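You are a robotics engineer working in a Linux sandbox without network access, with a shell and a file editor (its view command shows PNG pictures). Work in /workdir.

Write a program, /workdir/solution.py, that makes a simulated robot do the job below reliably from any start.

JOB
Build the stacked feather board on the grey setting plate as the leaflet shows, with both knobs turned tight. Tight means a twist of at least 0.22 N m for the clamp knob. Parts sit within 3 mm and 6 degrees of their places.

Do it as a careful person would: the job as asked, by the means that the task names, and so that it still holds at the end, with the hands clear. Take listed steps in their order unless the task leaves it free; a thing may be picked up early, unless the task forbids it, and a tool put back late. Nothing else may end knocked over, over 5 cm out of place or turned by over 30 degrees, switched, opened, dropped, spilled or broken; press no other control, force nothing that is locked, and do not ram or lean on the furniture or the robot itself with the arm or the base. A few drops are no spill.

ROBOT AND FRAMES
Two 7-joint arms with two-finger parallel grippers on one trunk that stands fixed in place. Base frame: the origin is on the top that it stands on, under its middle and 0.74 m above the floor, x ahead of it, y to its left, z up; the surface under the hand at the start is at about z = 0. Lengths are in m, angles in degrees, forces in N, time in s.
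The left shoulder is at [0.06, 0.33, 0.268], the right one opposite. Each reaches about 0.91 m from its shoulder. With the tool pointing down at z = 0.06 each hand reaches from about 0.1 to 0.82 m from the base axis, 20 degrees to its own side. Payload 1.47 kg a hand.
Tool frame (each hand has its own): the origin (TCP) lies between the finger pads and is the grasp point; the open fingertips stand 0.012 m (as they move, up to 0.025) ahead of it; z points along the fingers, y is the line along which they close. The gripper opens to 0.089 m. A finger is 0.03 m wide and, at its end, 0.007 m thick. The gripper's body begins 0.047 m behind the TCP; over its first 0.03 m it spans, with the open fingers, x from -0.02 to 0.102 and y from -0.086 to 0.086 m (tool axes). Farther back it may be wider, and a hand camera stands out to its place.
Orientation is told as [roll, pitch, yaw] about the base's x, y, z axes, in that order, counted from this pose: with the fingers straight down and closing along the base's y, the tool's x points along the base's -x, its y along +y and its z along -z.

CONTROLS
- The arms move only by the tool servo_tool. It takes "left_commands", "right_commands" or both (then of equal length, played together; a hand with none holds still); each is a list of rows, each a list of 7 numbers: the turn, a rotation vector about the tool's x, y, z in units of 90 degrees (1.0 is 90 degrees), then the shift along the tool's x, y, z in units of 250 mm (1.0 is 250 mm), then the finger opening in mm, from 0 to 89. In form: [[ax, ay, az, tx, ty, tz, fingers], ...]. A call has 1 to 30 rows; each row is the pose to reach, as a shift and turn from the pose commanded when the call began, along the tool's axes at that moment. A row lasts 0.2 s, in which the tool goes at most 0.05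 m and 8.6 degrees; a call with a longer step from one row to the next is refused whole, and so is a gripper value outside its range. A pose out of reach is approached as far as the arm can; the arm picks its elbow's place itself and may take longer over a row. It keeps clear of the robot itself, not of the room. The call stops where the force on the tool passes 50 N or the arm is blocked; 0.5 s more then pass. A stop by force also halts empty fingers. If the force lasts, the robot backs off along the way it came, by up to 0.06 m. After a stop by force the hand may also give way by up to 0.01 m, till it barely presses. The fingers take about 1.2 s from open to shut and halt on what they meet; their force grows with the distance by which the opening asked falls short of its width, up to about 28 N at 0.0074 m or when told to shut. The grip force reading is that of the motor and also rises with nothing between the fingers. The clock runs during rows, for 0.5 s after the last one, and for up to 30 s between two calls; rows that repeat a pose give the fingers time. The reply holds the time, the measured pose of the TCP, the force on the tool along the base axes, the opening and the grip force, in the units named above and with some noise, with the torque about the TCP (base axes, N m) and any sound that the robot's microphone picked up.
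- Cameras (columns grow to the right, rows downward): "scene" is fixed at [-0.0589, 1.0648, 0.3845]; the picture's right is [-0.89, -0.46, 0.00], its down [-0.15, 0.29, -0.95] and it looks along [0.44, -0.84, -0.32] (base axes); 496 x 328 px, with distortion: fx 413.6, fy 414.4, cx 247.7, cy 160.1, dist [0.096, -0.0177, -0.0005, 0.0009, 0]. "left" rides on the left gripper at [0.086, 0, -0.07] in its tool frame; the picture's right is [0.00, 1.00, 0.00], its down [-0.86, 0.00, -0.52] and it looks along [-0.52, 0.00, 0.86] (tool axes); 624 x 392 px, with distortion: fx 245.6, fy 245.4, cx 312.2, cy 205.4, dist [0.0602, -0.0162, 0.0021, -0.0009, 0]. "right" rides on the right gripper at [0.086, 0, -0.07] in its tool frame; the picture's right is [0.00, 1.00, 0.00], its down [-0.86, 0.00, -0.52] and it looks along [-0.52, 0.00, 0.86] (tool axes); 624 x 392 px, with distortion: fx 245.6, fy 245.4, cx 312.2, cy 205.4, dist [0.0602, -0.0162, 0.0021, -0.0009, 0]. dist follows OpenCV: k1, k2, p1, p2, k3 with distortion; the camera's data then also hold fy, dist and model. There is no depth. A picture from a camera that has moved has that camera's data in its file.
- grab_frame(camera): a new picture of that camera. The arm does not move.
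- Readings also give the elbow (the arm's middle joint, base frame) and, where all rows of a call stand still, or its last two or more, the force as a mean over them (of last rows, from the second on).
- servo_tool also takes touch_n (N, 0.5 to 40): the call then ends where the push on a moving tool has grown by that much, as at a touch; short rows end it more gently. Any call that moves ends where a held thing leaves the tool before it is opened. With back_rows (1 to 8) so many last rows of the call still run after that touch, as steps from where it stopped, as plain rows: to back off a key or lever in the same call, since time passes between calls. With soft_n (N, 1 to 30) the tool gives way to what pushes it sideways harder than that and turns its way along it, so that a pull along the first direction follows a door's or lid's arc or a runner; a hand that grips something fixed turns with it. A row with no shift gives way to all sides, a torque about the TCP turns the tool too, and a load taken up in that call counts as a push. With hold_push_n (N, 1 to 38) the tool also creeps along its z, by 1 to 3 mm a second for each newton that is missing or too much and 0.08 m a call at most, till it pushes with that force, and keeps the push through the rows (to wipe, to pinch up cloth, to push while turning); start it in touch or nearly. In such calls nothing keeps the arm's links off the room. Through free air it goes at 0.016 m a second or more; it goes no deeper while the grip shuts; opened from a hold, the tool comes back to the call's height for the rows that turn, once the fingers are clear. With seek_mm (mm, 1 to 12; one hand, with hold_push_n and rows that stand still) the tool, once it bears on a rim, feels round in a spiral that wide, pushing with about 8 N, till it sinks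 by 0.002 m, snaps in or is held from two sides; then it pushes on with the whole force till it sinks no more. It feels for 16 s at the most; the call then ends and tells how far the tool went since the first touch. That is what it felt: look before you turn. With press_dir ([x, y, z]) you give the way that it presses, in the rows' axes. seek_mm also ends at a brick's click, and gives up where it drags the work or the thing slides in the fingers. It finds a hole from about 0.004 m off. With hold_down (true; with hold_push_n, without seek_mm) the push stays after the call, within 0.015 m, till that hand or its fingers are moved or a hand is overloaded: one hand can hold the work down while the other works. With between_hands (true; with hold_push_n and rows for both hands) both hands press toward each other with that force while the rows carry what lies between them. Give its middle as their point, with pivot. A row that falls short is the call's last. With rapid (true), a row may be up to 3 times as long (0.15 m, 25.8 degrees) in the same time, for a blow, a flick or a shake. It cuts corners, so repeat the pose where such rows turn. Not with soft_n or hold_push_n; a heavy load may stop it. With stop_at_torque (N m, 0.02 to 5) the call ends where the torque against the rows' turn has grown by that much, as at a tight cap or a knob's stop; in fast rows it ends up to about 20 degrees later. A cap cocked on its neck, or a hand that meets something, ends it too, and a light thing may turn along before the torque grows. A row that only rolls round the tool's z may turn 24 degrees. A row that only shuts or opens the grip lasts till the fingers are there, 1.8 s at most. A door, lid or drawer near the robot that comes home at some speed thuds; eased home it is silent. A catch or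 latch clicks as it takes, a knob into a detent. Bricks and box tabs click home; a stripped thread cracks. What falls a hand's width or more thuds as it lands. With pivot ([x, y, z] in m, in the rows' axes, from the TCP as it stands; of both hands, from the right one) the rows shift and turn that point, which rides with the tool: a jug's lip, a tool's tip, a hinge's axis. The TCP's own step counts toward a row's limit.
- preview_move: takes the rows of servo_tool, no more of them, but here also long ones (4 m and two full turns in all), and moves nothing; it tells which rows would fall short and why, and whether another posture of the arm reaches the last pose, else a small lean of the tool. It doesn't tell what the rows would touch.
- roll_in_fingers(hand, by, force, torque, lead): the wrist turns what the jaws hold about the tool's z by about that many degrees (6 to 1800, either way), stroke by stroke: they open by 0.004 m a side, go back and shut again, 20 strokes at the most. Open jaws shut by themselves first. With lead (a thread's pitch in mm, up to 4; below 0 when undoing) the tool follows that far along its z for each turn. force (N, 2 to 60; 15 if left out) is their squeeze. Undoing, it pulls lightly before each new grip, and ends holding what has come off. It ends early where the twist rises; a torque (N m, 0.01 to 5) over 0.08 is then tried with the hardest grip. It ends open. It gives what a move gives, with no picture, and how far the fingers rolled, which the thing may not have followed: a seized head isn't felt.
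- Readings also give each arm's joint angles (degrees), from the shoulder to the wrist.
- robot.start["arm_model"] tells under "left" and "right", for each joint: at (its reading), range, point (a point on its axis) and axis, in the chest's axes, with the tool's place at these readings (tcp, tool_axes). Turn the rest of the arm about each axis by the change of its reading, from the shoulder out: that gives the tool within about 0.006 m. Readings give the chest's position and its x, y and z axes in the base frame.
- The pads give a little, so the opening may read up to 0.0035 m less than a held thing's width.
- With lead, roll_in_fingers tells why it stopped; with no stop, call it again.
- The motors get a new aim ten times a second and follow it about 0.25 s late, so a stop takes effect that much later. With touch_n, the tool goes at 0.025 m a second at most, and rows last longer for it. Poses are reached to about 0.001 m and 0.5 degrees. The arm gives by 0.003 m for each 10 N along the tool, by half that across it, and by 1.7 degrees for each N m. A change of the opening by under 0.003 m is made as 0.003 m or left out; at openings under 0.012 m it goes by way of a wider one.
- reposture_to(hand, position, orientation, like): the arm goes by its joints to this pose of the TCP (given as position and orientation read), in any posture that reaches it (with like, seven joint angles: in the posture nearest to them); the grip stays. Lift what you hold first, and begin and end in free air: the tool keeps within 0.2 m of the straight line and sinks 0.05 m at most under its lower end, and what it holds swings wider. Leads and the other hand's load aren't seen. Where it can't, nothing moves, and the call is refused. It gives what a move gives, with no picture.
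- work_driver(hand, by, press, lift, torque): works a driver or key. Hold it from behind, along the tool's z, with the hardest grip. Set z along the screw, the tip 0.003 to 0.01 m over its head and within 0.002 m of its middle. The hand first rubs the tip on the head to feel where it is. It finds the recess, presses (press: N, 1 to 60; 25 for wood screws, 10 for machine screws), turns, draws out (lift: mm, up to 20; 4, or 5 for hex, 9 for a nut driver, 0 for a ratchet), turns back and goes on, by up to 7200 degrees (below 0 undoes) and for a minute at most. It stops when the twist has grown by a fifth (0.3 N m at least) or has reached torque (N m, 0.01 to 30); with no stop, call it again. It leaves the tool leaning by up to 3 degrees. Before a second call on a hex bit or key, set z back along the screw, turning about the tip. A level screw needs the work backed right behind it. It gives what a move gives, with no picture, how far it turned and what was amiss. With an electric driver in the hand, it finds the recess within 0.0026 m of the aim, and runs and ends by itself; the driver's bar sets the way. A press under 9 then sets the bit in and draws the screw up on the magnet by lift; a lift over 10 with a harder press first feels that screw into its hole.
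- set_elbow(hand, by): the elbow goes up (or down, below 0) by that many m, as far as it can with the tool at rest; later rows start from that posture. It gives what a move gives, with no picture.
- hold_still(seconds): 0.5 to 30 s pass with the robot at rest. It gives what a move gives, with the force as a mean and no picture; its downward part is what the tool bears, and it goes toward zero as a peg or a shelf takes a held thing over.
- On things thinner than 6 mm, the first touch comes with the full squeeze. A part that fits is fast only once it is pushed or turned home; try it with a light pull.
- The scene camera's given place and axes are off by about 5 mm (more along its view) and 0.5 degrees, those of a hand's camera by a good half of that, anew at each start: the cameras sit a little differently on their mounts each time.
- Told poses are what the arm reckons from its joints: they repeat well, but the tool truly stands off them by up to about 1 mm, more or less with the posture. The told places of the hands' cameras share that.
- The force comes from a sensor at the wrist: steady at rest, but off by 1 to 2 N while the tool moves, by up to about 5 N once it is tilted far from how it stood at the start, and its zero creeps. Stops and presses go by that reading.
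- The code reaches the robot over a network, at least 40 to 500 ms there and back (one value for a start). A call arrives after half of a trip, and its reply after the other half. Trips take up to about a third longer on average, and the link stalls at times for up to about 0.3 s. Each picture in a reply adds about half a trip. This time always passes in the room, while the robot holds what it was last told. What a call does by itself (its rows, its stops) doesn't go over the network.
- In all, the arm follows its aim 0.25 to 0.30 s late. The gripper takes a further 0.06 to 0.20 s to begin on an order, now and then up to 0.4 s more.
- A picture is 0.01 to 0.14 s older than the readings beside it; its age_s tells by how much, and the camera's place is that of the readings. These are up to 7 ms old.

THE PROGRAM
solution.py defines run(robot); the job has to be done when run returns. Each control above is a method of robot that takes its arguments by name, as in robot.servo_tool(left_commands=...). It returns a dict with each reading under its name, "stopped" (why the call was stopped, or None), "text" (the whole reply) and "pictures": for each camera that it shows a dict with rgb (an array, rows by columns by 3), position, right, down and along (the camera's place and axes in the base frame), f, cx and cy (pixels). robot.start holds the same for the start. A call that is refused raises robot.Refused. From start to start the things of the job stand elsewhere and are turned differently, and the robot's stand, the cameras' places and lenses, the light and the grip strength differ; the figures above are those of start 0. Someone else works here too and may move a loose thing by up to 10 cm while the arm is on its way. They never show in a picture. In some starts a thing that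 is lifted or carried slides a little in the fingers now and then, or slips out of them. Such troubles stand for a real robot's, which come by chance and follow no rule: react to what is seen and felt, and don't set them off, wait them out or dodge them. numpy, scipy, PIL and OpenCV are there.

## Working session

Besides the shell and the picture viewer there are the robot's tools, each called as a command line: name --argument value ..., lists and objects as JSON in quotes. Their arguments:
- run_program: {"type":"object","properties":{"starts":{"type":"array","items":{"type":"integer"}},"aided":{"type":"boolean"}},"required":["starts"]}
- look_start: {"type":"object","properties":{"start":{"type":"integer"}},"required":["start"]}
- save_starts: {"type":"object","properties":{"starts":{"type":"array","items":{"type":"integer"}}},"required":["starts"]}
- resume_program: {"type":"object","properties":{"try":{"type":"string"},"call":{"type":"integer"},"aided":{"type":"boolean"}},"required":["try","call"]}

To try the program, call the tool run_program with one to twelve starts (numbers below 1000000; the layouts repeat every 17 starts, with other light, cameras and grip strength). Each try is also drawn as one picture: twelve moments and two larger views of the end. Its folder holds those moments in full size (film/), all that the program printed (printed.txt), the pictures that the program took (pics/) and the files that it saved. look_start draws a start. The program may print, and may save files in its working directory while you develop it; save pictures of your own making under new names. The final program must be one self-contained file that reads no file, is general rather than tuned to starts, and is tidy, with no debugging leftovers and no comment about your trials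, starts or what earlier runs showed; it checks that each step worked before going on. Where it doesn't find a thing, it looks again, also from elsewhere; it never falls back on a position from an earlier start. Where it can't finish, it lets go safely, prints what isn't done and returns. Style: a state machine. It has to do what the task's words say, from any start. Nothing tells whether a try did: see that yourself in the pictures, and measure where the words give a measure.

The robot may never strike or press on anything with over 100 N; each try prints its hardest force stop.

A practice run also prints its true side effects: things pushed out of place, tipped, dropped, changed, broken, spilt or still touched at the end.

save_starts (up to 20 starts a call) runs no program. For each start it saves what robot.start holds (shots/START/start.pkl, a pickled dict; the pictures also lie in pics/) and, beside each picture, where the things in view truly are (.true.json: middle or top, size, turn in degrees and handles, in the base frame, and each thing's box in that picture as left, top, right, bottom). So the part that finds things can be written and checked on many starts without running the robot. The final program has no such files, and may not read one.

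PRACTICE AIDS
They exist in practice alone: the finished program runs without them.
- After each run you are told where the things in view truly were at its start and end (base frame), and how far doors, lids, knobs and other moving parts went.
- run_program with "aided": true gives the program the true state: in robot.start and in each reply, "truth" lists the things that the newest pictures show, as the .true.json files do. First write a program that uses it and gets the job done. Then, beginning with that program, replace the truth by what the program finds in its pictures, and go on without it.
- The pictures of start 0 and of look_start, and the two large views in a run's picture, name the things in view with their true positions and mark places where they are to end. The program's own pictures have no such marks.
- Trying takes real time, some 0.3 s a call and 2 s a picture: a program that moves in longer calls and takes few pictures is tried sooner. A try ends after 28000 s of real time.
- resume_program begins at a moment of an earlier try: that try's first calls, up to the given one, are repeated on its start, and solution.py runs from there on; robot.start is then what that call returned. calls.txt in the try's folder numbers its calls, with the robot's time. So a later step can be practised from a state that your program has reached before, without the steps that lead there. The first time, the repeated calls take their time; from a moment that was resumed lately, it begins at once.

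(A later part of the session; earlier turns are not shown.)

```bash
cd /workdir; wc -l src/*; cat src/a_geometry.py src/b_parts.py
```

```text
  109 src/a_geometry.py
   70 src/b_parts.py
  342 src/c_vision.py
  242 src/d_arm.py
  174 src/e_bench.py
  161 src/f_plan.py
  702 src/g_job.py
 1800 total
import collections
import contextlib
import copy
import functools
import itertools

import cv2
import numpy as np
from scipy import ndimage
from scipy.spatial.transform import Rotation

MM = 0.001
UP = np.array([0.0, 0.0, 1.0])
DOWN = np.diag([-1.0, 1.0, -1.0, 1.0])


# ------------------------------------------------------------------ frames (4 x 4 matrices)

def pose(position=(0, 0, 0), turn=(0, 0, 0)):
    """The frame at a position, turned by a rotation vector in degrees."""
    T = np.eye(4)
    T[:3, :3] = cv2.Rodrigues(np.radians(np.array(turn, float)))[0]
    T[:3, 3] = position
    return T


def flat(x, y, z=0.0, yaw=0.0):
    return pose((x, y, z), (0, 0, yaw))


def raised(T, height):
    return flat(0, 0, height) @ T


def swing(direction, to):
    """The shortest turn that takes one direction to another."""
    axis = np.cross(direction, to) + (1e-9, 0, 0)
    return pose(turn=axis / norm(axis) * np.degrees(np.arctan2(norm(axis), np.dot(direction, to))))


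def inv(T):
    return np.linalg.inv(T)


def apply(T, points):
    return np.asarray(points, float) @ T[:3, :3].T + T[:3, 3]


def turn_of(T):
    return Rotation.from_matrix(T[:3, :3]).as_rotvec(degrees=True)


def yaw_of(T):
    return np.degrees(np.arctan2(T[1, 0], T[0, 0]))


def tilt_of(T):
    return np.degrees(np.arccos(min(1.0, abs(T[2, 2]))))


def wrap(angle, period=360.0):
    return (angle + period / 2) % period - period / 2


def norm(v):
    return np.linalg.norm(v, axis=-1)


def apart(A, B):
    """The level distance between two frames."""
    return norm(A[:2, 3] - B[:2, 3])


# ------------------------------------------------------------------ outlines (in mm)

def oblong(width, depth, radius=0.0, x=0.0, y=0.0):
    """The corners of a rectangle with rounded corners, counterclockwise."""
    points = []
    for k, (sx, sy) in enumerate(((1, 1), (-1, 1), (-1, -1), (1, -1))):
        for a in np.radians(90 * k + np.linspace(0, 90, 6 if radius else 1)):
            points.append((x + sx * (width / 2 - radius) + radius * np.cos(a),
                           y + sy * (depth / 2 - radius) + radius * np.sin(a)))
    return np.array(points)


def circle(radius, x=0.0, y=0.0):
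    a = np.radians(np.arange(0, 360, 7.5))
    return np.column_stack([x + radius * np.cos(a), y + radius * np.sin(a)])


def lift(outline, z):
    """An outline in mm as points in m at the height z (mm)."""
    return np.column_stack([outline, np.full(len(outline), z)]) * MM


def rim(outline, z, step, hole=False):
    """Samples along the edge of a level face: rows of position and direction out of the face."""
    a, b = outline, np.roll(outline, -1, axis=0)
    length = norm(b - a)
    end = np.cumsum(length)
    at = np.arange(step / 2, end[-1], step)
    i = np.searchsorted(end, at)
    along = (b - a)[i] / length[i, None]
    points = b[i] - along * (end[i] - at)[:, None]
    outward = np.column_stack([along[:, 1], -along[:, 0], np.zeros(len(i))]) * (-1 if hole else 1)
    directions = (b - a) / np.maximum(length, 1e-9)[:, None]
    corners = a[(directions * np.roll(directions, 1, axis=0)).sum(1) < 0.7]
    clear = np.all(norm(points[:, None] - corners[None]) > 1.2, axis=1)
    return np.hstack([lift(points, z), outward])[clear]


# ------------------------------------------------------------------ the parts
# A part's frame lies in its underside. Seen from the feathers' side, x runs to the right and y away.

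class Shape:
    """A part as its top face: outline and holes in mm, with the bulk that the hands must avoid."""

    def __init__(self, name, outline, height, holes=(), period=360, grain=1.5, bulk=(), yaws=None):
        self.name, self.outline, self.holes = name, np.array(outline, float), list(holes)
        self.height, self.period, self.grain = height * MM, period, grain * MM
        self.edges = np.vstack([rim(self.outline, height, grain * 0.8)]
                               + [rim(hole, height, grain * 0.8, True) for hole in holes])
        self.radius = norm(self.outline).max() * MM
        self.bulk = list(bulk)
        self.yaws = yaws or range(0, max(period, 1), 4 if self.radius > 0.05 else 8)


def block(x, y, z, width, depth, height, yaw=0.0, rounding=0.0):
    """A box given in mm by its middle and size: its frame, half sizes and the rounding around it."""
    return flat(x * MM, y * MM, z * MM, yaw), np.array([width, depth, height]) * MM / 2, rounding * MM


STUD_X = (-78.0, 78.0)
STUD_TOP = 89 * MM
POCKET_X = (-56.0, -24.0, 8.0, 40.0, 72.0)
GROOVE = flat(0, 15 * MM, 9 * MM)

PLATE = Shape("plate", oblong(229.6, 139.6), 18,
              [oblong(191.2, 20.3, 0, 0, 15)] + [circle(3.1, x, y) for x in (-105, 105) for y in (-59, 59)], 360, 4,
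              [block(0, 0, 9, 230, 140, 18)], range(-178, 0, 4))
LEAFLET = Shape("leaflet", oblong(420, 60, 0, 0, 30), 0, (), 360, 5,
                [(pose((0, 0.078, 0.133), (60, 0, 0)), np.array([0.21, 0.155, 0.0]), 0.008),
                 block(0, 135, 45, 420, 115, 90, 0, 8)], range(-120, -58, 2))
BAR = Shape("mitre bar", oblong(189.7, 18.7), 9, (), 180, 2,
            [block(0, 0, 4.5, 190, 19, 9)] + [block(x, 0, 45, 0, 0, 82, 0, 4) for x in STUD_X])
BODY = Shape("body", np.vstack([oblong(190, 97, 10, 0, -0.5)[:12], oblong(190, 97, 3, 0, -0.5)[12:18],
                                [(x + dx, y) for x in POCKET_X
                                 for dx, y in ((-5.1, -49), (-8.8, -35.6), (8.8, -35.6), (5.1, -49))],
                                oblong(190, 97, 3, 0, -0.5)[18:]]), 19,
             [oblong(104, 42, 8, 0, 5)] + [oblong(9, 21, 4.49, x) for x in STUD_X], 360, 2.5,
             [block(0, 37, 9.5, 190, 22, 19), block(0, -32.5, 9.5, 190, 33, 19),
              block(-73.5, -0.5, 9.5, 43, 97, 19), block(73.5, -0.5, 9.5, 43, 97, 19)])
FEATHER = Shape("feather", [(8, 13), (-8, 13), (-4.5, 0), (-4.5, -2), (-24.1, -36), (-15.1, -36),
                            (4.5, -2), (4.5, 0)], 16, (), 360, 1.2,
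                [block(0, 6, 8, 14, 14, 16), block(-9.8, -19, 8, 8, 42, 16, -30)])
SPACER = Shape("spacer", circle(14), 28, [circle(4.35)], 0, 1.2, [block(0, 0, 14, 0, 0, 0, 0, 17)])
_LOBES = np.radians(np.arange(0, 360, 4))
KNOB = Shape("knob", (19.5 + 2.4 * np.cos(5 * _LOBES))[:, None]
             * np.column_stack([np.cos(_LOBES), np.sin(_LOBES)]), 25, [circle(6.2)], 72, 1.2,
             [block(0, 0, 14, 16, 16, 0, 0, 13)])
KNOB_RING = rim(KNOB.holes[0], 25, 0.6)
NEEDED = {BAR: 1, BODY: 2, FEATHER: 10, SPACER: 2, KNOB: 2}


# ------------------------------------------------------------------ the hand

def tip_reach(opening):
    """How far the fingertips stand ahead of the TCP at an opening in mm."""
    return np.sqrt(0.055 ** 2 - (opening * MM / 2 - 0.009) ** 2) - 0.030


def finger_boxes(opening):
    """Corners of boxes around the fingers and their links in the tool's frame."""
    half, tip = opening * MM / 2, tip_reach(opening)
    return [np.array(list(itertools.product((-0.0165, 0.0165), (side * (half + inner), side * (half + outer)),
                                            (tip - low, tip - high))))
            for side in (1, -1)
            for inner, outer, low, high in ((-0.001, 0.008, -0.001, 0.04), (0.0, 0.015, 0.011, 0.04),
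                                            (-0.002, 0.024, 0.036, 0.06), (0.0, 0.05, 0.055, 0.085))]
```

```bash
cd /workdir; cat src/c_vision.py
```

```text
# ------------------------------------------------------------------ pictures

def camera_frame(picture):
    T = np.eye(4)
    axes = np.column_stack([picture["right"], picture["down"], picture["along"]])
    T[:3, :3] = Rotation.from_matrix(axes).as_matrix()
    T[:3, 3] = picture["position"]
    return T


class View:
    """A picture of a hand's camera, with the tool's pose and a mask of what is hidden in it."""

    def __init__(self, picture, tool, mount, opening):
        self.rgb = picture["rgb"].astype(np.float32)
        self.focal = np.array([picture["f"], picture["fy"]])
        self.centre = np.array([picture["cx"], picture["cy"]])
        self.dist = picture["dist"]
        self.tool, self.mount = tool, mount
        self.hidden = np.ones(self.rgb.shape[:2], np.uint8)
        self.hidden[3:-3, 3:-3] = 0
        self.hide([apply(tool, box) for box in finger_boxes(opening)], 3)

    @property
    def camera(self):
        return self.tool @ self.mount

    def tint(self):
        return against_wood(self.rgb)

    def pixels(self, points):
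        """Where points given in the camera's frame show; those far outside the view go off the picture."""
        depth = np.maximum(points[..., 2], 0.003)
        x, y = np.clip(points[..., 0] / depth, -1.9, 1.9), np.clip(points[..., 1] / depth, -1.5, 1.5)
        k1, k2, p1, p2, k3 = self.dist
        r2 = x * x + y * y
        k = 1 + r2 * (k1 + r2 * (k2 + r2 * k3))
        return np.stack([x * k + 2 * p1 * x * y + p2 * (r2 + 2 * x * x),
                         y * k + 2 * p2 * x * y + p1 * (r2 + 2 * y * y)], -1) * self.focal + self.centre

    def project(self, points):
        return self.pixels(apply(inv(self.camera), points))

    def colours(self, pixels):
        grid = pixels.astype(np.float32)
        return np.maximum(cv2.remap(self.rgb, grid[..., 0], grid[..., 1], cv2.INTER_CUBIC), 0)

    def shows(self, pixels):
        rows, columns = self.hidden.shape
        return self.hidden[np.clip(pixels[..., 1].round(), 0, rows - 1).astype(int),
                           np.clip(pixels[..., 0].round(), 0, columns - 1).astype(int)] == 0

    def hide(self, solids, margin):
        """Masks what lies behind convex solids, each given by its corners."""
        for corners in solids:
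            hull = cv2.convexHull(self.project(corners).round().astype(np.int32))
            cv2.fillConvexPoly(self.hidden, hull, 1)
            cv2.polylines(self.hidden, [hull], True, 1, 2 * margin)

    def without(self, solids, margin=3):
        view = copy.copy(self)
        view.hidden = self.hidden.copy()
        view.hide(solids, margin)
        return view


# ------------------------------------------------------------------ fitting edges

def trace_edges(view, in_camera, edges, reach):
    """Searches across each edge sample for the place where the face's colour ends.

    Returns the pixels found, the search directions, which samples are in sight and which were found."""
    points = apply(in_camera, edges[:, :3])
    outward = edges[:, 3:] @ in_camera[:3, :3].T
    at = view.pixels(points)
    along = view.pixels(points + 1e-4 * np.cross(in_camera[:3, 2], outward)) - at
    along /= np.maximum(norm(along), 1e-9)[:, None]
    across = np.column_stack([along[:, 1], -along[:, 0]])
    across *= np.sign(((view.pixels(points + 1e-4 * outward) - at) * across).sum(1))[:, None]
    seen = view.shows(at - reach * across) & view.shows(at + reach * across)
    if seen.sum() < 5:
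        return at, across, seen, np.zeros_like(seen)
    steps = np.arange(-reach - 3, reach + 3.1, 0.5)
    line = at[:, None] + across[:, None] * steps[:, None]
    profile = sum(view.colours(line + k * along[:, None]) for k in (-1, 0, 1)) / 3
    change = norm(profile[:, 7:-3] - profile[:, 3:-7])
    inner, steps = np.log(profile[:, :-10] + 8), steps[5:-5]
    face = np.median(inner[seen, max(0, len(steps) // 2 - 3)], axis=0)
    merit = np.sqrt(change) * np.exp(-0.5 * (norm(inner - face) / 0.45) ** 2 - 0.5 * (steps / reach) ** 2)
    row, i = np.arange(len(at)), merit[:, 1:-1].argmax(1) + 1
    for _ in range(3):
        i = np.clip(i + (change[row, i + 1] > change[row, i]) - (change[row, i - 1] > change[row, i]),
                    1, len(steps) - 2)
    before, peak, after = change[row, i - 1], change[row, i], change[row, i + 1]
    offset = steps[i] + 0.25 * np.clip((before - after) / np.minimum(before - 2 * peak + after, -1e-6), -2, 2)
    return at + across * offset[:, None], across, seen, seen & (peak > 9) & (np.abs(offset) < reach)


def align(sightings, place, count, reaches):
    """Finds the `count` unknowns, each of unit spread, that lay edge models on their pictures.

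    sightings are pairs of a view and edges; place(x) gives for each the model's frame in the camera's.
    Returns the unknowns, the share of the edge in sight and the share of that which matches."""
    x = np.zeros(count)
    for reach in reaches:
        traced = [trace_edges(view, T, edges, reach) for (view, edges), T in zip(sightings, place(x))]

        def misfit(y):
            return np.concatenate([((view.pixels(apply(T, edges[found, :3])) - at[found]) * across[found]).sum(1)
                                   for (view, edges), T, (at, across, _, found)
                                   in zip(sightings, place(y), traced)])

        for _ in range(3):
            error = misfit(x)
            slope = np.column_stack([(misfit(x + 0.01 * e) - error) / 0.01 for e in np.eye(count)])
            weight = 1 / (1 + (error / (0.2 * reach)) ** 2) ** 1.5 / 0.6 ** 2
            x = x - np.linalg.solve(slope.T @ (slope * weight[:, None]) + np.eye(count),
                                    slope.T @ (weight * error) + x)
    seen = np.concatenate([t[2] for t in traced])
    return x, seen.mean(), (np.abs(misfit(x)) < 0.7).sum() / max(seen.sum(), 8)


Fit = collections.namedtuple("Fit", "pose seen match")


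def fit(sightings, guess, spread, reaches=(5, 3, 2, 1.5), axes=np.eye(4)):
    """Refines a pose; spread says how far it may be off along (mm) and about (degrees) axes that ride with it."""
    spread = np.array(spread, float)
    free = np.flatnonzero(spread)
    to_cameras = [inv(view.camera) for view, _ in sightings]

    def moved(x):
        change = np.zeros(6)
        change[free] = x * spread[free]
        return guess @ axes @ pose(change[:3] * MM, change[3:]) @ inv(axes)

    x, seen, match = align(sightings, lambda y: [T @ moved(y) for T in to_cameras], len(free), reaches)
    return Fit(moved(x), seen, match)


def facing(view, T, edges):
    """Which edge samples of a part at T lie on a side that is turned toward the camera."""
    return ((apply(inv(T), view.camera[:3, 3]) - edges[:, :3]) * edges[:, 3:]).sum(1) > 0


def silhouette(view, shape, T):
    """The edges along which a held part stands out.

    Those of a feather's head or a spacer are the far ones of its top and the near ones above its lead-in."""
    if shape is KNOB:
        return [KNOB_RING]
    if shape not in (FEATHER, SPACER):
        return [shape.edges]
    top, low = (rim(shape.outline, z, 0.6) for z in (shape.height / MM, 1.6 * (shape is FEATHER)))
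    head, near = (top[:, 1] > 0) | (shape is SPACER), facing(view, T, top)
    return [top[head & ~near], low[head & near]]


# ------------------------------------------------------------------ finding parts on the table

def between(value, low, high, soft):
    return np.clip(np.minimum(value - low, high - value) / soft + 0.5, 0, 1)


def colour_range(*bounds):
    """A test of how well tints lie within bounds, each given as low, high and softness."""
    return lambda *tint: np.prod([between(value, *bound) for value, bound in zip(tint, bounds)], axis=0)


WOOD = colour_range((-0.7, 0.3, 0.01), (-0.06, 0.06, 0.01), (-0.09, 0.09, 0.01))
PAPER = colour_range((-0.25, 2, 0.01), (0.06, 0.3, 0.01), (0.1, 0.45, 0.01))
GREY = colour_range((-1.2, -0.1, 0.2), (0.03, 0.4, 0.05), (0.13, 0.5, 0.08))
BLACK = colour_range((-5, -0.8, 0.3), (-0.1, 0.4, 0.1))
LOOKS = {  # a part's colour, and the least stencil score and edge match at which it counts as found
    PLATE: (GREY, 0.7, 0.3),
    BAR: (colour_range((-0.4, 0.8, 0.15), (0.03, 0.3, 0.05), (0.13, 0.45, 0.08)), 0.6, 0.6),
    BODY: (colour_range((-5, 5, 1), (0.42, 3, 0.2), (0.0, 0.45, 0.1)), 0.33, 0.55),
    FEATHER: (colour_range((0.08, 0.9, 0.14), (0.04, 0.2, 0.05), (0.0, 0.18, 0.05)), 0.33, 0.86),
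    SPACER: (colour_range((-0.15, 0.8, 0.2), (0.06, 0.3, 0.05), (0.16, 0.45, 0.08)), 0.33, 0.75),
    KNOB: (lambda *tint: np.maximum(BLACK(*tint), GREY(*tint)), 0.33, 0.55),
}


def tints(rgb):
    """Lightness, green over red and blue over green, as logarithms."""
    log = np.log(rgb + 4)
    return np.stack([log.mean(-1), log[..., 1] - log[..., 0], log[..., 2] - log[..., 1]], -1)


def against_wood(rgb):
    """The picture's tints less those of the bare table near each pixel."""
    tint = tints(cv2.GaussianBlur(rgb, (0, 0), 0.6))
    small = cv2.resize(tint, None, fx=0.25, fy=0.25, interpolation=cv2.INTER_AREA)
    warmth = -small[..., 1] - small[..., 2]
    lit = (small[..., 0] > 3.9) & (warmth < 0.85)
    usual = np.median(small[lit & (warmth >= np.percentile(warmth[lit], 93) - 0.1)], axis=0)
    bare = ((np.abs(small[..., 1] - usual[1]) < 0.065) & (np.abs(small[..., 2] - usual[2]) < 0.08)
            & (small[..., 0] > usual[0] - 0.7)).astype(np.float32)
    total, weight = 1e-5 * usual, 1e-5
    for width, share in ((7, 1), (25, 0.03)):
        total = total + share * cv2.GaussianBlur(small * bare[..., None], (0, 0), width)
        weight = weight + share * cv2.GaussianBlur(bare, (0, 0), width)[..., None]
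    return tint - cv2.resize((total / weight).astype(np.float32), tint.shape[1::-1])


def plan_view(view, image, cells):
    """The image's values at a grid of places, and which of them are in sight."""
    pixels = view.project(cells).astype(np.float32)
    return cv2.remap(image.astype(np.float32), pixels[..., 0], pixels[..., 1], cv2.INTER_LINEAR), view.shows(pixels)


def grid(low, high, height, grain):
    xs, ys = (np.arange(a, b, grain) for a, b in zip(low, high))
    return np.stack(np.meshgrid(xs, ys, [height]), -1)[:, :, 0]


@functools.lru_cache(None)
def stencil(shape, yaw):
    """Weights that reward the part's colour on its top face and punish it just outside."""
    size = int(shape.radius / shape.grain) + 5
    face = np.zeros((2 * size + 1,) * 2, np.uint8)
    for k, outline in enumerate([shape.outline] + (shape.holes if shape is not PLATE else [])):
        corners = apply(flat(0, 0, 0, yaw), lift(outline, 0))[:, :2] / shape.grain + size
        cv2.fillPoly(face, [(corners * 16).round().astype(np.int32)], int(k == 0), shift=4)
    ring = cv2.dilate(face, np.ones((3, 3), np.uint8), iterations=3) - face
    return ((4 if shape is LEAFLET else 1) * face / face.sum() - ring / ring.sum()).astype(np.float32)


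def best_places(image, cells, shape, least):
    """Where the shape's stencil suits a plan view: pairs of pose and score, the best first."""
    best, best_yaw = np.zeros_like(image), np.zeros_like(image)
    for yaw in shape.yaws:
        score = cv2.filter2D(image, -1, stencil(shape, yaw), borderType=cv2.BORDER_CONSTANT)
        best_yaw[score > best] = yaw
        best = np.maximum(best, score)
    peaks = np.argwhere((best > least) & (best == ndimage.maximum_filter(best, int(shape.radius / shape.grain))))
    return [(flat(*cells[row, column, :2], 0, best_yaw[row, column]), best[row, column])
            for row, column in sorted(peaks, key=lambda cell: -best[tuple(cell)])[:20]]


def detect(view, shape, middle, span):
    """The upright parts of one shape on the table within `span` of `middle`: pairs of pose and match."""
    colour, least_score, least_match = LOOKS[shape]
    cells = grid(middle - span - shape.radius, middle + span + shape.radius, shape.height, shape.grain)
    image, visible = plan_view(view, colour(*np.moveaxis(view.tint, -1, 0)), cells)
    spread, found = (3, 3, 0, 0, 0, 5 if shape.period else 0), []
    for guess, _ in best_places(image * visible, cells, shape, least_score):
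        guesses = [guess] + [guess @ flat(0, y * MM, 0, 180) for y in (-6, 3) if shape is BODY]
        result = max((fit([(view, shape.edges)], T, spread, (5, 3, 2, 1.5)) for T in guesses), key=lambda f: f.match)
        if result.seen > 0.85 and result.match > least_match and all(
                apart(result.pose, T) > 0.6 * shape.radius for T, _ in found):
            found.append((result.pose, result.match))
    return found


# ------------------------------------------------------------------ finding parts that have fallen

def skin_of(prisms, step):
    """Even samples over upright prisms (outline, low, high in mm): rows of position and outward direction."""
    rows = []
    for outline, low, high in prisms:
        cells = grid(outline.min(0) + step / 2, outline.max(0), 0, step).reshape(-1, 3)[:, :2]
        inside = [cell for cell in cells if cv2.pointPolygonTest(outline.astype(np.float32), cell, False) > 0]
        rows += [np.hstack([lift(inside, z), [outward] * len(inside)]) for z, outward in ((low, -UP), (high, UP))]
        rows += [rim(outline, z, step) for z in np.arange(low + step / 2, high, step)]
    return np.vstack(rows)


SKINS = {
    BAR: skin_of([(BAR.outline, 0, 9)] + [(circle(4, x), 9, 89) for x in STUD_X], 4.5),
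    BODY: skin_of([(oblong(190, 22, 0, 0, 37), 0, 19), (oblong(190, 33, 0, 0, -32.5), 0, 19)]
                  + [(oblong(43, 42, 0, x, 5), 0, 19) for x in (-73.5, 73.5)], 10),
    FEATHER: skin_of([(FEATHER.outline, 0, 16)], 2.67),
    SPACER: skin_of([(SPACER.outline, 0, 28)], 4),
    KNOB: skin_of([(KNOB.outline, 12, 25), (circle(10.5), 0, 12)], 4),
}
RESTS = {  # the directions of a part's own frame that can point down when it has come to rest
    BAR: [-UP, (0, 1, 0)],
    BODY: [-UP, UP],
    FEATHER: [-UP, UP, (-0.95, 0.31, 0), (0.87, -0.5, 0), (0, 1, 0)],
    SPACER: [-UP, (1, 0, 0)],
    KNOB: [-UP, UP, (0.68, 0.5, -0.53)],
}


def colour_mask(view, shape):
    return cv2.GaussianBlur(LOOKS[shape][0](*np.moveaxis(view.tint, -1, 0)).astype(np.float32), (0, 0), 1.5)


def colour_patches(views, shape, cells):
    """The places of a grid at which two views or more show a patch of the part's colour: pairs of vote and place."""
    values, visible = np.array([plan_view(view, colour_mask(view, shape), cells) for view in views]).swapaxes(0, 1)
    agreed = np.where(visible, values, 1).min(0) * (visible.sum(0) >= 2)
    votes = ndimage.gaussian_filter(agreed, 2) - ndimage.gaussian_filter(agreed, 10)
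    peaks = (votes > 0.2) & (votes == ndimage.maximum_filter(votes, 15))
    return list(zip(votes[peaks], cells[peaks]))


def lying_pose(views, shape, spot):
    """The pose in which a part, on something as high as `spot` and near it, best explains the patches of its colour.

    Faces that are turned up show that colour; steep ones seldom do. Returns the pose and its match."""
    skin, masks, random = SKINS[shape], [colour_mask(view, shape) for view in views], np.random.default_rng(0)
    middle = skin[:, :3].mean(0)

    def weigh(places, turns):
        points, normals = (rows @ turns.swapaxes(1, 2) for rows in (skin[:, :3] - middle, skin[:, 3:]))
        places = places - UP * points[..., 2].min(1)[:, None]
        points, up = points + places[:, None], np.interp(normals[..., 2], (0.5, 0.7), (0.1, 1))
        score = full = 1e-9
        for view, mask in zip(views, masks):
            colour, visible = plan_view(view, mask, points)
            rays = view.camera[:3, 3] - points
            area = visible * np.maximum((rays * normals).sum(-1) / norm(rays), 0)
            score = score + (area * (colour * (0.3 + 0.7 * up) - (1 - colour) * 0.8 * up)).sum(1)
            full = full + (area * up).sum(1)
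        return score, score / full, places

    def climb(place, turn, rounds, tipping):
        for share in rounds:
            jitter = np.vstack([np.zeros(6), random.normal(size=(24, 6))]) * share
            places = np.abs(UP * (place + jitter[:, :3] * 0.008 * tipping)) + (1, 1, 0) * (
                place + jitter[:, :3] * 0.2 * shape.radius)
            turns = Rotation.from_rotvec(jitter[:, 3:] * (0.3 * tipping, 0.3 * tipping, 0.25)).as_matrix() @ turn
            scores = weigh(places, turns)[0]
            place, turn = places[scores.argmax()], turns[scores.argmax()]
        return scores.max(), place, turn

    def best(trials, count):
        return sorted(trials, key=lambda trial: -trial[0])[:count]

    trials = [climb(spot, flat(0, 0, 0, yaw)[:3, :3] @ swing(down, -UP)[:3, :3], (1, 1, 0.6), False)
              for down in RESTS[shape] for yaw in range(0, 360, 30)]
    trials = best([climb(*trial[1:], np.geomspace(0.5, 0.08, 6), False) for trial in best(trials, 16)], 5)
    tipped = best([climb(*trial[1:], np.geomspace(1, 0.1, 20), True) for trial in trials], 1)[0]
    print("   lying", [(round(t[0]), (-t[2][2]).round(1).tolist()) for t in trials + [tipped]])  #dbg
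    _, place, turn = tipped if tipped[0] > 1.12 * trials[0][0] else trials[0]
    _, match, places = weigh(place[None], turn[None])
    return pose(places[0], Rotation.from_matrix(turn).as_rotvec(degrees=True)) @ pose(-middle), match[0]
```

```bash
cd /workdir; cat src/d_arm.py src/e_bench.py
```

```text
# ------------------------------------------------------------------ keeping clear
# Things in the room are rounded boxes (see block); what moves is rows of balls: x, y, z, radius.

class Solids:
    def __init__(self, boxes):
        frames = np.array([inv(T) for T, _, _ in boxes])
        self.turns, self.shifts = frames[:, :3, :3], frames[:, :3, 3:]
        self.halves = np.array([half for _, half, _ in boxes])[..., None]
        self.roundings = np.array([rounding for _, _, rounding in boxes])[:, None]

    def gaps(self, balls):
        outside = np.maximum(np.abs(self.turns @ balls[:, :3].T + self.shifts) - self.halves, 0)
        return (np.sqrt((outside ** 2).sum(1)) - self.roundings).min(0) - balls[:, 3]

    def gap(self, balls):
        return self.gaps(balls).min()


def carried(T, balls):
    return np.column_stack([apply(T, balls[:, :3]), balls[:, 3]])


@functools.lru_cache(None)
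def hand_balls(opening):
    """The hand in the tool's frame at an opening in mm."""
    half, tip = opening / 2, tip_reach(opening) / MM
    balls = [(0, 0, -140, 42), (94, 0, -86, 20), (72, 0, -98, 14), (50, 0, -108, 14), (-45, 0, -105, 20)]
    for side in (1, -1):
        balls += [(x, side * (half + 3.5), tip - z, 3.5) for x in (-11.5, -6, 0, 6, 11.5) for z in (3.5, 9)]
        balls += [(x, side * (half + 6.5), tip - z, 6.5) for x in (-8.5, 0, 8.5) for z in (18.5, 28, 38)]
        balls += [(0, side * (half + 18), tip - 52, 18), (0, side * (36 + half * 0.7), -52, 19),
                  (0, side * 24, -77, 32), (0, side * 22, -110, 38)]
    return np.array(balls) * MM


# ------------------------------------------------------------------ the arms

TRUNK = block(0, 0, 135, 0, 0, 270, 0, 38)


class Fault(Exception):
    """Something did not go as planned; the state machine decides what follows."""


class OutOfReach(Fault):
    """An arm cannot get where a plan wants it."""


class Chain:
    """An arm's kinematics."""

    MARGIN = np.array([10, 8, 10, 3, 10, 8, 7])

    def __init__(self, start, hand):
        model, chest = start["arm_model"][hand], np.array(start["chest position"])
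        self.rest, self.limits = np.array(model["at"]), np.array(model["range"])
        self.points = np.array(model["point"]) + chest
        self.axes = np.array(model["axis"]) / norm(model["axis"])[:, None]
        self.tool = pose(model["tcp"] + chest,
                         Rotation.from_matrix(np.transpose(model["tool_axes"])).as_rotvec(degrees=True))
        self.base, self.wrist_sense = self.points[0, :2], np.sign(self.axes[6] @ self.tool[:3, 2])

    def forward(self, joints):
        """The tool's frame, and a point on each joint's axis and its direction."""
        T, points, axes = np.eye(4), [], []
        for point, axis, angle in zip(self.points, self.axes, joints - self.rest):
            points.append(T[:3, :3] @ point + T[:3, 3])
            axes.append(T[:3, :3] @ axis)
            step = pose(turn=axis * angle)
            step[:3, 3] = point - step[:3, :3] @ point
            T = T @ step
        return T @ self.tool, np.array(points), np.array(axes)

    def follow(self, joints, goal, swing=None):
        """The nearest joint angles that reach the goal; swing tilts the elbow's axis by so many degrees."""
        for _ in range(30):
            T, points, axes = self.forward(joints)
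            error = np.r_[goal[:3, 3] - T[:3, 3], 0.3 * np.radians(turn_of(goal @ inv(T)))]
            slope = np.vstack([np.cross(axes, T[:3, 3] - points).T, 0.3 * axes.T])
            if swing is not None:
                error = np.r_[error, 0.2 * (np.sin(np.radians(swing)) - axes[3, 2])]
                slope = np.vstack([slope, 0.2 * np.cross(axes, axes[3])[:, 2] * (np.arange(7) < 3)])
            if norm(error) < 3e-4:
                return joints
            step = np.degrees(slope.T @ np.linalg.solve(slope @ slope.T + 2e-4 * np.eye(len(error)), error))
            joints = joints + step * min(1, 20 / np.abs(step).max())
        return None

    def posture(self, goal, swing):
        """Joint angles for the goal with the elbow up, or None."""
        wrist = apply(goal, (0, 0, -0.2))[:2] - self.base
        far = norm(wrist)
        if not 0.13 < far < 0.73:
            return None
        joints = np.array([np.degrees(np.arctan2(wrist[1], wrist[0])) * self.axes[0, 2],
                           130 * (far - 0.35), 0, 205 - 190 * far, 0, 45, 0])
        T, _, axes = self.forward(joints)
        joints[6] = np.degrees(np.arctan2(np.cross(T[:3, 0], goal[:3, 0]) @ axes[6], T[:3, 0] @ goal[:3, 0]))
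        joints = self.follow(joints, goal, swing)
        if joints is not None:
            joints[::2] = wrap(joints[::2])
        return joints if self.allows(joints) else None

    def allows(self, joints):
        return joints is not None and np.all((joints > self.limits[:, 0] + self.MARGIN)
                                             & (joints < self.limits[:, 1] - self.MARGIN))

    def balls(self, joints):
        """The tool's frame, and the links from the shoulder to the wrist as balls."""
        T, points, axes = self.forward(joints)
        forearm = axes[4] * (axes[4] @ (points[4] - points[3]))
        middles = [*np.linspace(points[1], points[2], 5), points[3],
                   *np.linspace(points[4] - forearm, points[4], 5), apply(T, (0, 0, -0.21))]
        return T, np.column_stack([middles, [0.07] * 6 + [0.055] * 6])

    def column(self, margin=0):
        """The arm's foot, with its flange."""
        x, y = self.base / MM
        return [block(x, y, 135, 0, 0, 270, 0, 52 + margin), block(x, y, 4, 0, 0, 0, 0, 30)] + [
            block(x, y, 4, 110, 44, 0, yaw, 5) for yaw in (0, 45, 90, 135)]


class Arm:
    """One arm: its latest readings, the pose it was told to take, and its ways of moving."""

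    def __init__(self, robot, hand):
        self.robot, self.hand = robot, hand
        self.chain = Chain(robot.start, hand)
        self.read(robot.start)
        self.aim, self.opening = self.pose, 89.0
        self.told_mount = inv(self.pose) @ camera_frame(robot.start["pictures"][hand])
        self.mount = self.told_mount.copy()

    def read(self, reply):
        def value(name):
            return np.array(reply[f"{self.hand}_{name}"], float)

        turn = Rotation.from_euler("xyz", value("orientation"), degrees=True).as_rotvec(degrees=True)
        self.pose = pose(value("position"), turn) @ DOWN
        self.joints, self.gap, self.moment = value("joint angles"), value("opening") / MM, value("moment")
        self.force = value("mean force" if f"{self.hand}_mean force" in reply else "ft_force")
        self.stopped, self.text = reply["stopped"], reply.get("text", "")

    def view_of(self, picture):
        tool = camera_frame(picture) @ inv(self.told_mount)
        tool[:3, 3] = self.pose[:3, 3]
        return View(picture, tool, self.mount, self.gap)

    def look(self):
        return self.view_of(self.robot.grab_frame(camera=self.hand)["pictures"][self.hand])

    def rows(self, poses):
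        steps = [inv(self.aim) @ T for T in poses]
        return {self.hand + "_commands": [np.r_[turn_of(step) / 90, step[:3, 3] / 0.25, self.opening].tolist()
                                          for step in steps]}

    def servo(self, poses, **options):
        self.read(self.robot.servo_tool(**self.rows(poses), **options))
        off = inv(poses[-1]) @ self.pose
        short = "out of reach" in self.text and (norm(off[:3, 3]) > 0.003 or norm(turn_of(off)) > 3)
        self.aim = self.pose if self.stopped or short or "hold_push_n" in options else poses[-1]
        if short and not self.stopped:
            print(self.text[self.text.find("out of reach"):][:200].replace("\n", " "))  #dbg
            raise OutOfReach(f"the {self.hand} hand fell short")

    def line(self, goal, step):
        change = inv(self.aim) @ goal
        shift, turn = change[:3, 3], turn_of(change)
        count = int(np.ceil(max(norm(shift) / step, norm(turn) / 7, 1)))
        return [self.aim @ pose(shift * k / count, turn * k / count) for k in range(1, count + 1)]

    def glide(self, goal, step=0.02):
        """Goes straight to the goal through free air."""
        poses = self.line(goal, step)
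        for first in range(0, len(poses), 30):
            self.servo(poses[first:first + 30])
            if self.stopped:
                raise Fault(f"the {self.hand} hand was stopped ({self.stopped})")

    def rise(self, height):
        self.glide(raised(self.aim, max(height - self.aim[2, 3], 0)))

    def feel(self, goal, force, step=0.004):
        """Goes straight toward the goal till it meets something; says whether it did."""
        way = [self.aim] + self.line(goal, 0.0002)
        self.servo(self.line(goal, max(step, norm(goal[:3, 3] - self.aim[:3, 3]) / 29)), touch_n=force)
        if self.stopped and "row's line" in self.stopped:
            self.aim = min(way, key=lambda T: norm(T[:3, 3] - self.pose[:3, 3]))
        return bool(self.stopped)

    def miss(self, goal, point):
        """How far a point of the tool's frame lies from where the goal would have it."""
        return apply(self.pose, point) - apply(goal, point)

    def settle(self, goal, point, tolerance):
        """Comes down to the goal from a little above, again and again, till the point is where it should be.

        Says whether the tool met something."""
        for attempt in range(8):
            aim = goal if attempt == 0 else pose(-0.5 * self.miss(goal, point)) @ self.aim
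            self.servo([raised(aim, height * MM) for height in (5, 5, 3.3, 1.6, 0)], touch_n=6)
            if self.stopped or norm(self.miss(goal, point)[:2]) < tolerance:
                break
        return bool(self.stopped)

    def twist(self, axis, angle, step, lead, **options):
        """Turns clockwise about an upright axis, sinking by `lead` for each turn."""
        self.servo([flat(*axis, -lead * a / 360, -a) @ flat(*-axis) @ self.aim
                    for a in np.linspace(0, angle, int(np.ceil(angle / step)) + 1)[1:]], **options)

    def roll(self, angle):
        """Rolls the empty hand about its own axis."""
        self.servo([self.aim @ pose(turn=(0, 0, a)) for a in np.linspace(0, angle, int(abs(angle) / 20) + 2)[1:]])

    def can_glide(self, goal):
        return "fall short" not in self.robot.preview_move(**self.rows(self.line(goal, 0.03)))["text"]

    def can_reach(self, goal):
        text = self.robot.preview_move(**self.rows([goal]))["text"]  #dbg
        print("   preview", text[:260]) if "no clear posture" in text else 0  #dbg
        return "no clear posture" not in self.robot.preview_move(**self.rows([goal]))["text"]

    def set_fingers(self, opening):
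        self.opening = float(opening)
        self.servo([self.aim] * 2)

    def reposture(self, joints, goal):
        """Goes to a posture by the joints; where that is refused, the tool is led along the same way."""
        angles = Rotation.from_matrix((goal @ DOWN)[:3, :3]).as_euler("xyz", degrees=True)
        try:
            self.read(self.robot.reposture_to(hand=self.hand, position=goal[:3, 3].tolist(),
                                              orientation=angles.tolist(), like=joints.tolist()))
        except self.robot.Refused:
            print("   refused", self.hand, self.joints.round(), joints.round())  #dbg
            for stop in np.linspace(self.joints, joints, 8)[1:-1]:
                self.glide(self.chain.forward(stop)[0])
            self.glide(goal)
        self.aim = self.pose if self.stopped else goal
        if self.stopped:
            raise Fault(f"the {self.hand} arm was stopped ({self.stopped})")


# ------------------------------------------------------------------ the bench

class Part:
    def __init__(self, shape, T, fallen=False):
        self.shape, self.pose, self.fallen = shape, T, fallen

    def boxes(self):
        return [(self.pose @ T, half, rounding) for T, half, rounding in self.shape.bulk]


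def corners_of(box):
    T, half, rounding = box
    return apply(T, np.array(list(itertools.product((-1, 1), repeat=3))) * (half + rounding))


def ahead_of(view):
    """The middle of the patch of table that a view shows best."""
    camera = view.camera
    return camera[:2, 3] + 0.8 * camera[2, 3] * camera[:2, 2]


def find_plate(views):
    found = [pair for view in views for pair in detect(view, PLATE, ahead_of(view), 0.3)]
    return max(found, key=lambda pair: pair[1])[0] if found else None


def plate_edges(view, T):
    """The plate's edges that stand out from this side: its far rim, the groove and the screws at its corners."""
    outer = rim(PLATE.outline, 18, 3)
    return np.vstack([outer[~facing(view, T, outer)], rim(PLATE.holes[0], 18, 3, True),
                      *[rim(screw, 18.7, 1.2, True) for screw in PLATE.holes[1:]]])


def calibrate(views, plate):
    """A camera's place on its hand and the plate's pose, from views of the plate all round."""
    def unknowns(x):
        return (views[0].mount @ pose(x[:3] * [3, 3, 5] * MM, x[3:6] * 0.4),
                plate @ flat(x[6] * 4 * MM, x[7] * 4 * MM, 0, x[8]))

    def place(x):
        mount, T = unknowns(x)
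        return [inv(view.tool @ mount) @ T for view in views]

    x, _, match = align([(view, plate_edges(view, plate)) for view in views], place, 9, (12, 8, 5, 3, 2, 1.5))
    return *unknowns(x), match


class Bench:
    """What is known of the bench: bare table, things to keep clear of, and the loose parts."""

    def __init__(self, views, plate):
        self.plate = Part(PLATE, plate)
        self.cells = grid((0, -0.9), (0.85, 1.1), 0, LEAFLET.grain)
        seen, wood, paper = np.zeros((3, *self.cells.shape[:2]), np.float32)
        for view in views:
            near = norm(self.cells - view.camera[:3, 3]) < 0.6
            for total, colour in ((wood, WOOD), (paper, PAPER)):
                value, visible = plan_view(view, colour(*np.moveaxis(view.tint, -1, 0)), self.cells)
                total += value * (visible & near)
            seen += visible & near
        patches = ndimage.label(ndimage.binary_opening(wood > 0.7, iterations=2))[0]
        self.bare = np.isin(patches, np.flatnonzero(np.bincount(patches.ravel()) > 1500)) & (patches > 0)
        self.fixtures, self.loose, self.built = self.plate.boxes(), [], []
        self.add_wall_and_leaflets(paper > 0.5)
        self.gather(views, (BAR, BODY))
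        self.add_foreign_things((seen > 0) & (wood < 0.7), paper > 0.5)
        self.gather(views, (FEATHER, SPACER, KNOB))

    def add_wall_and_leaflets(self, paper):
        rear = self.cells[0, self.bare.sum(0) > 8, 0].max()
        self.fixtures.append(block(rear / MM + 500, 0, 0, 1000, 4000, 2000))
        for T, _ in best_places((~self.bare * (0.95 + 0.05 * paper)).astype(np.float32), self.cells, LEAFLET, 3):
            if (self.plate.pose[0, 3] + 0.1 < T[0, 3] < rear - 0.1
                    and paper[norm(self.cells - apply(T, (0, 0.05, 0))) < 0.15].mean() > 0.1):
                self.fixtures += Part(LEAFLET, T).boxes()

    def add_foreign_things(self, covered, paper):
        """Whatever else covers a long patch of the table is taken for a tall thing of another job."""
        table = np.zeros(covered.shape, np.uint8)
        cv2.fillConvexPoly(table, cv2.convexHull(np.argwhere(self.bare)[:, ::-1].astype(np.int32)), 1)
        covered &= ndimage.binary_erosion(table, iterations=3) & (self.cells[..., 0] > 0.14)
        known = Solids(self.fixtures + [box for part in self.loose for box in part.boxes()])
        covered[covered] = known.gaps(np.column_stack([self.cells[covered], np.zeros(covered.sum())])) > 0.025
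        blobs, count = ndimage.label(ndimage.binary_opening(covered, iterations=2))
        for label in range(1, count + 1):
            places = self.cells[blobs == label][:, :2] / MM
            if np.ptp(places, axis=0).max() > 90:
                height = 270 if paper[blobs == label].mean() > 0.3 else 130
                self.fixtures += [block(*(band.min(0) + band.max(0)) / 2, 0, *np.ptp(band, axis=0), 2 * height, 0, 8)
                                  for band in np.array_split(places, 3)]

    def is_open(self, T, room=0.008):
        """Whether a loose part could lie here: on the table, and not within something else."""
        return T[0, 3] > 0.03 and Solids(self.fixtures).gap(np.array([[*T[:2, 3], 0.01, 0]])) > room

    def lacks(self, shape):
        return sum(part.shape is shape for part in self.loose + self.built) < NEEDED[shape]

    def gather(self, views, shapes):
        """Takes, for each shape, the finds that the views agree on most."""
        for shape in shapes:
            finds = [pair for view in views for pair in detect(view, shape, ahead_of(view), 0.3)
                     if self.is_open(pair[0])]
            for _ in range(NEEDED[shape]):
                if finds:
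                    best = max(finds, key=lambda pair: pair[1] + sum(
                        match for T, match in finds if apart(T, pair[0]) < 0.008
                        and abs(wrap(yaw_of(T) - yaw_of(pair[0]), shape.period or 1)) < 10))[0]
                    self.loose.append(Part(shape, best))
                    finds = [pair for pair in finds if apart(pair[0], best) > shape.radius * 0.8]

    def boxes(self, but=None):
        return self.fixtures + [box for part in self.loose + self.built if part is not but for box in part.boxes()]

    def masked(self, view, part, also=()):
        """The view less what is hidden by things that stand as high as the part's top, or higher."""
        level = part.pose[2, 3] + part.shape.height - 0.002
        others = [corners_of(box) for other in {part, *self.loose, *self.built, *also} for box in other.boxes()
                  if other is not part or box[2] > 0 and part.shape is BAR]
        return view.without([corners for corners in others if corners[:, 2].max() > level], 1)

    def refit(self, view, part, spread, also=(), reaches=(5, 3, 2, 1.5)):
        """Fits a part where it is thought to be."""
        edges = plate_edges(view, part.pose) if part.shape is PLATE else part.shape.edges
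        if part.shape is KNOB and part in self.built:
            edges = KNOB_RING
        return fit([(self.masked(view, part, also), edges)], part.pose, spread, reaches)

    def free_spots(self, part):
        """Places on the bare table with room around them for the part, the nearest to the plate first."""
        room = ndimage.distance_transform_edt(self.bare) * LEAFLET.grain
        spots = self.cells[::4, ::4][room[::4, ::4] > min(part.shape.radius, 0.05)]
        gaps = Solids(self.boxes(part)).gaps(np.column_stack([spots, np.zeros(len(spots))]))
        spots = spots[(gaps > part.shape.radius + 0.015) & (spots[:, 0] > 0.25)]
        return spots[np.argsort(norm(spots - self.plate.pose[:3, 3]) + 0.3 * norm(spots - part.pose[:3, 3]))]

    def update(self, view, middle, span=0.13):
        """Brings the loose parts near `middle` up to date; returns those that the view shows."""
        shown = []
        for part in [part for part in self.loose if norm(part.pose[:2, 3] - middle) < span and not part.fallen]:
            result = self.refit(view, part, (3, 3, 0, 0, 0, 4 if part.shape.period else 0), reaches=(7, 5, 3, 2, 1.5))
            print("   see", part.shape.name, part.pose[:2, 3], "d %.1f seen %.2f match %.2f" % (apart(result.pose, part.pose) / MM, result.seen, result.match)) if result.match < 0.6 and result.seen > 0.5 else 0  #dbg
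            if result.seen > 0.5 and result.match > LOOKS[part.shape][2] - 0.08:
                part.pose = result.pose
                shown.append(part)
            elif result.seen > 0.85 and result.match < 0.45 and apart(view.camera, part.pose) < view.camera[2, 3]:
                self.loose.remove(part)
        for shape in NEEDED:
            if sum(part.shape is shape for part in shown + self.built) < NEEDED[shape]:
                for T, _ in detect(view, shape, middle, span):
                    if self.is_open(T) and all(apart(T, part.pose) > 0.012 for part in shown):
                        self.loose = [part for part in self.loose if part in shown or part.shape is not shape
                                      or apart(T, part.pose) > shape.radius]
                        shown.append(Part(shape, T))
                        self.loose.append(shown[-1])
        return shown

    def find_fallen(self, views, shape, middle, span, seat):
        """The pose of a missing part near `middle`, however it lies on the table, the board or the seat; or None."""
        alike = [part for part in [self.plate] + self.loose + self.built
                 if part.shape is shape or {part.shape, shape}.isdisjoint((FEATHER, BODY))]
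        views = [view.without([corners_of(box) for part in alike for box in part.boxes()]) for view in views]
        patches, bodies = [], [part.pose[2, 3] + BODY.height for part in self.built if part.shape is BODY]
        for level in [0, PLATE.height, seat[2, 3], *bodies] if len(views) > 1 and self.lacks(shape) else ():
            for vote, cell in colour_patches(views, shape, grid(middle - span, middle + span,
                                                                level + 0.7 * shape.height, 2.5 * shape.grain)):
                if apart(pose(cell), self.plate.pose) < 0.14 if level else self.is_open(pose(cell), -0.005):
                    patches.append((vote, (*cell[:2], level)))
        finds = [lying_pose(views, shape, np.array(spot)) for _, spot in sorted(patches)[:-4:-1]]
        print("   fallen", [(np.round(v, 2).item(), np.round(s, 3).tolist()) for v, s in sorted(patches)[:-4:-1]], [round(m, 2).item() for _, m in finds])  #dbg
        T, match = max(finds, key=lambda find: find[1], default=(None, 0))
        return T if match > 0.4 else None
```

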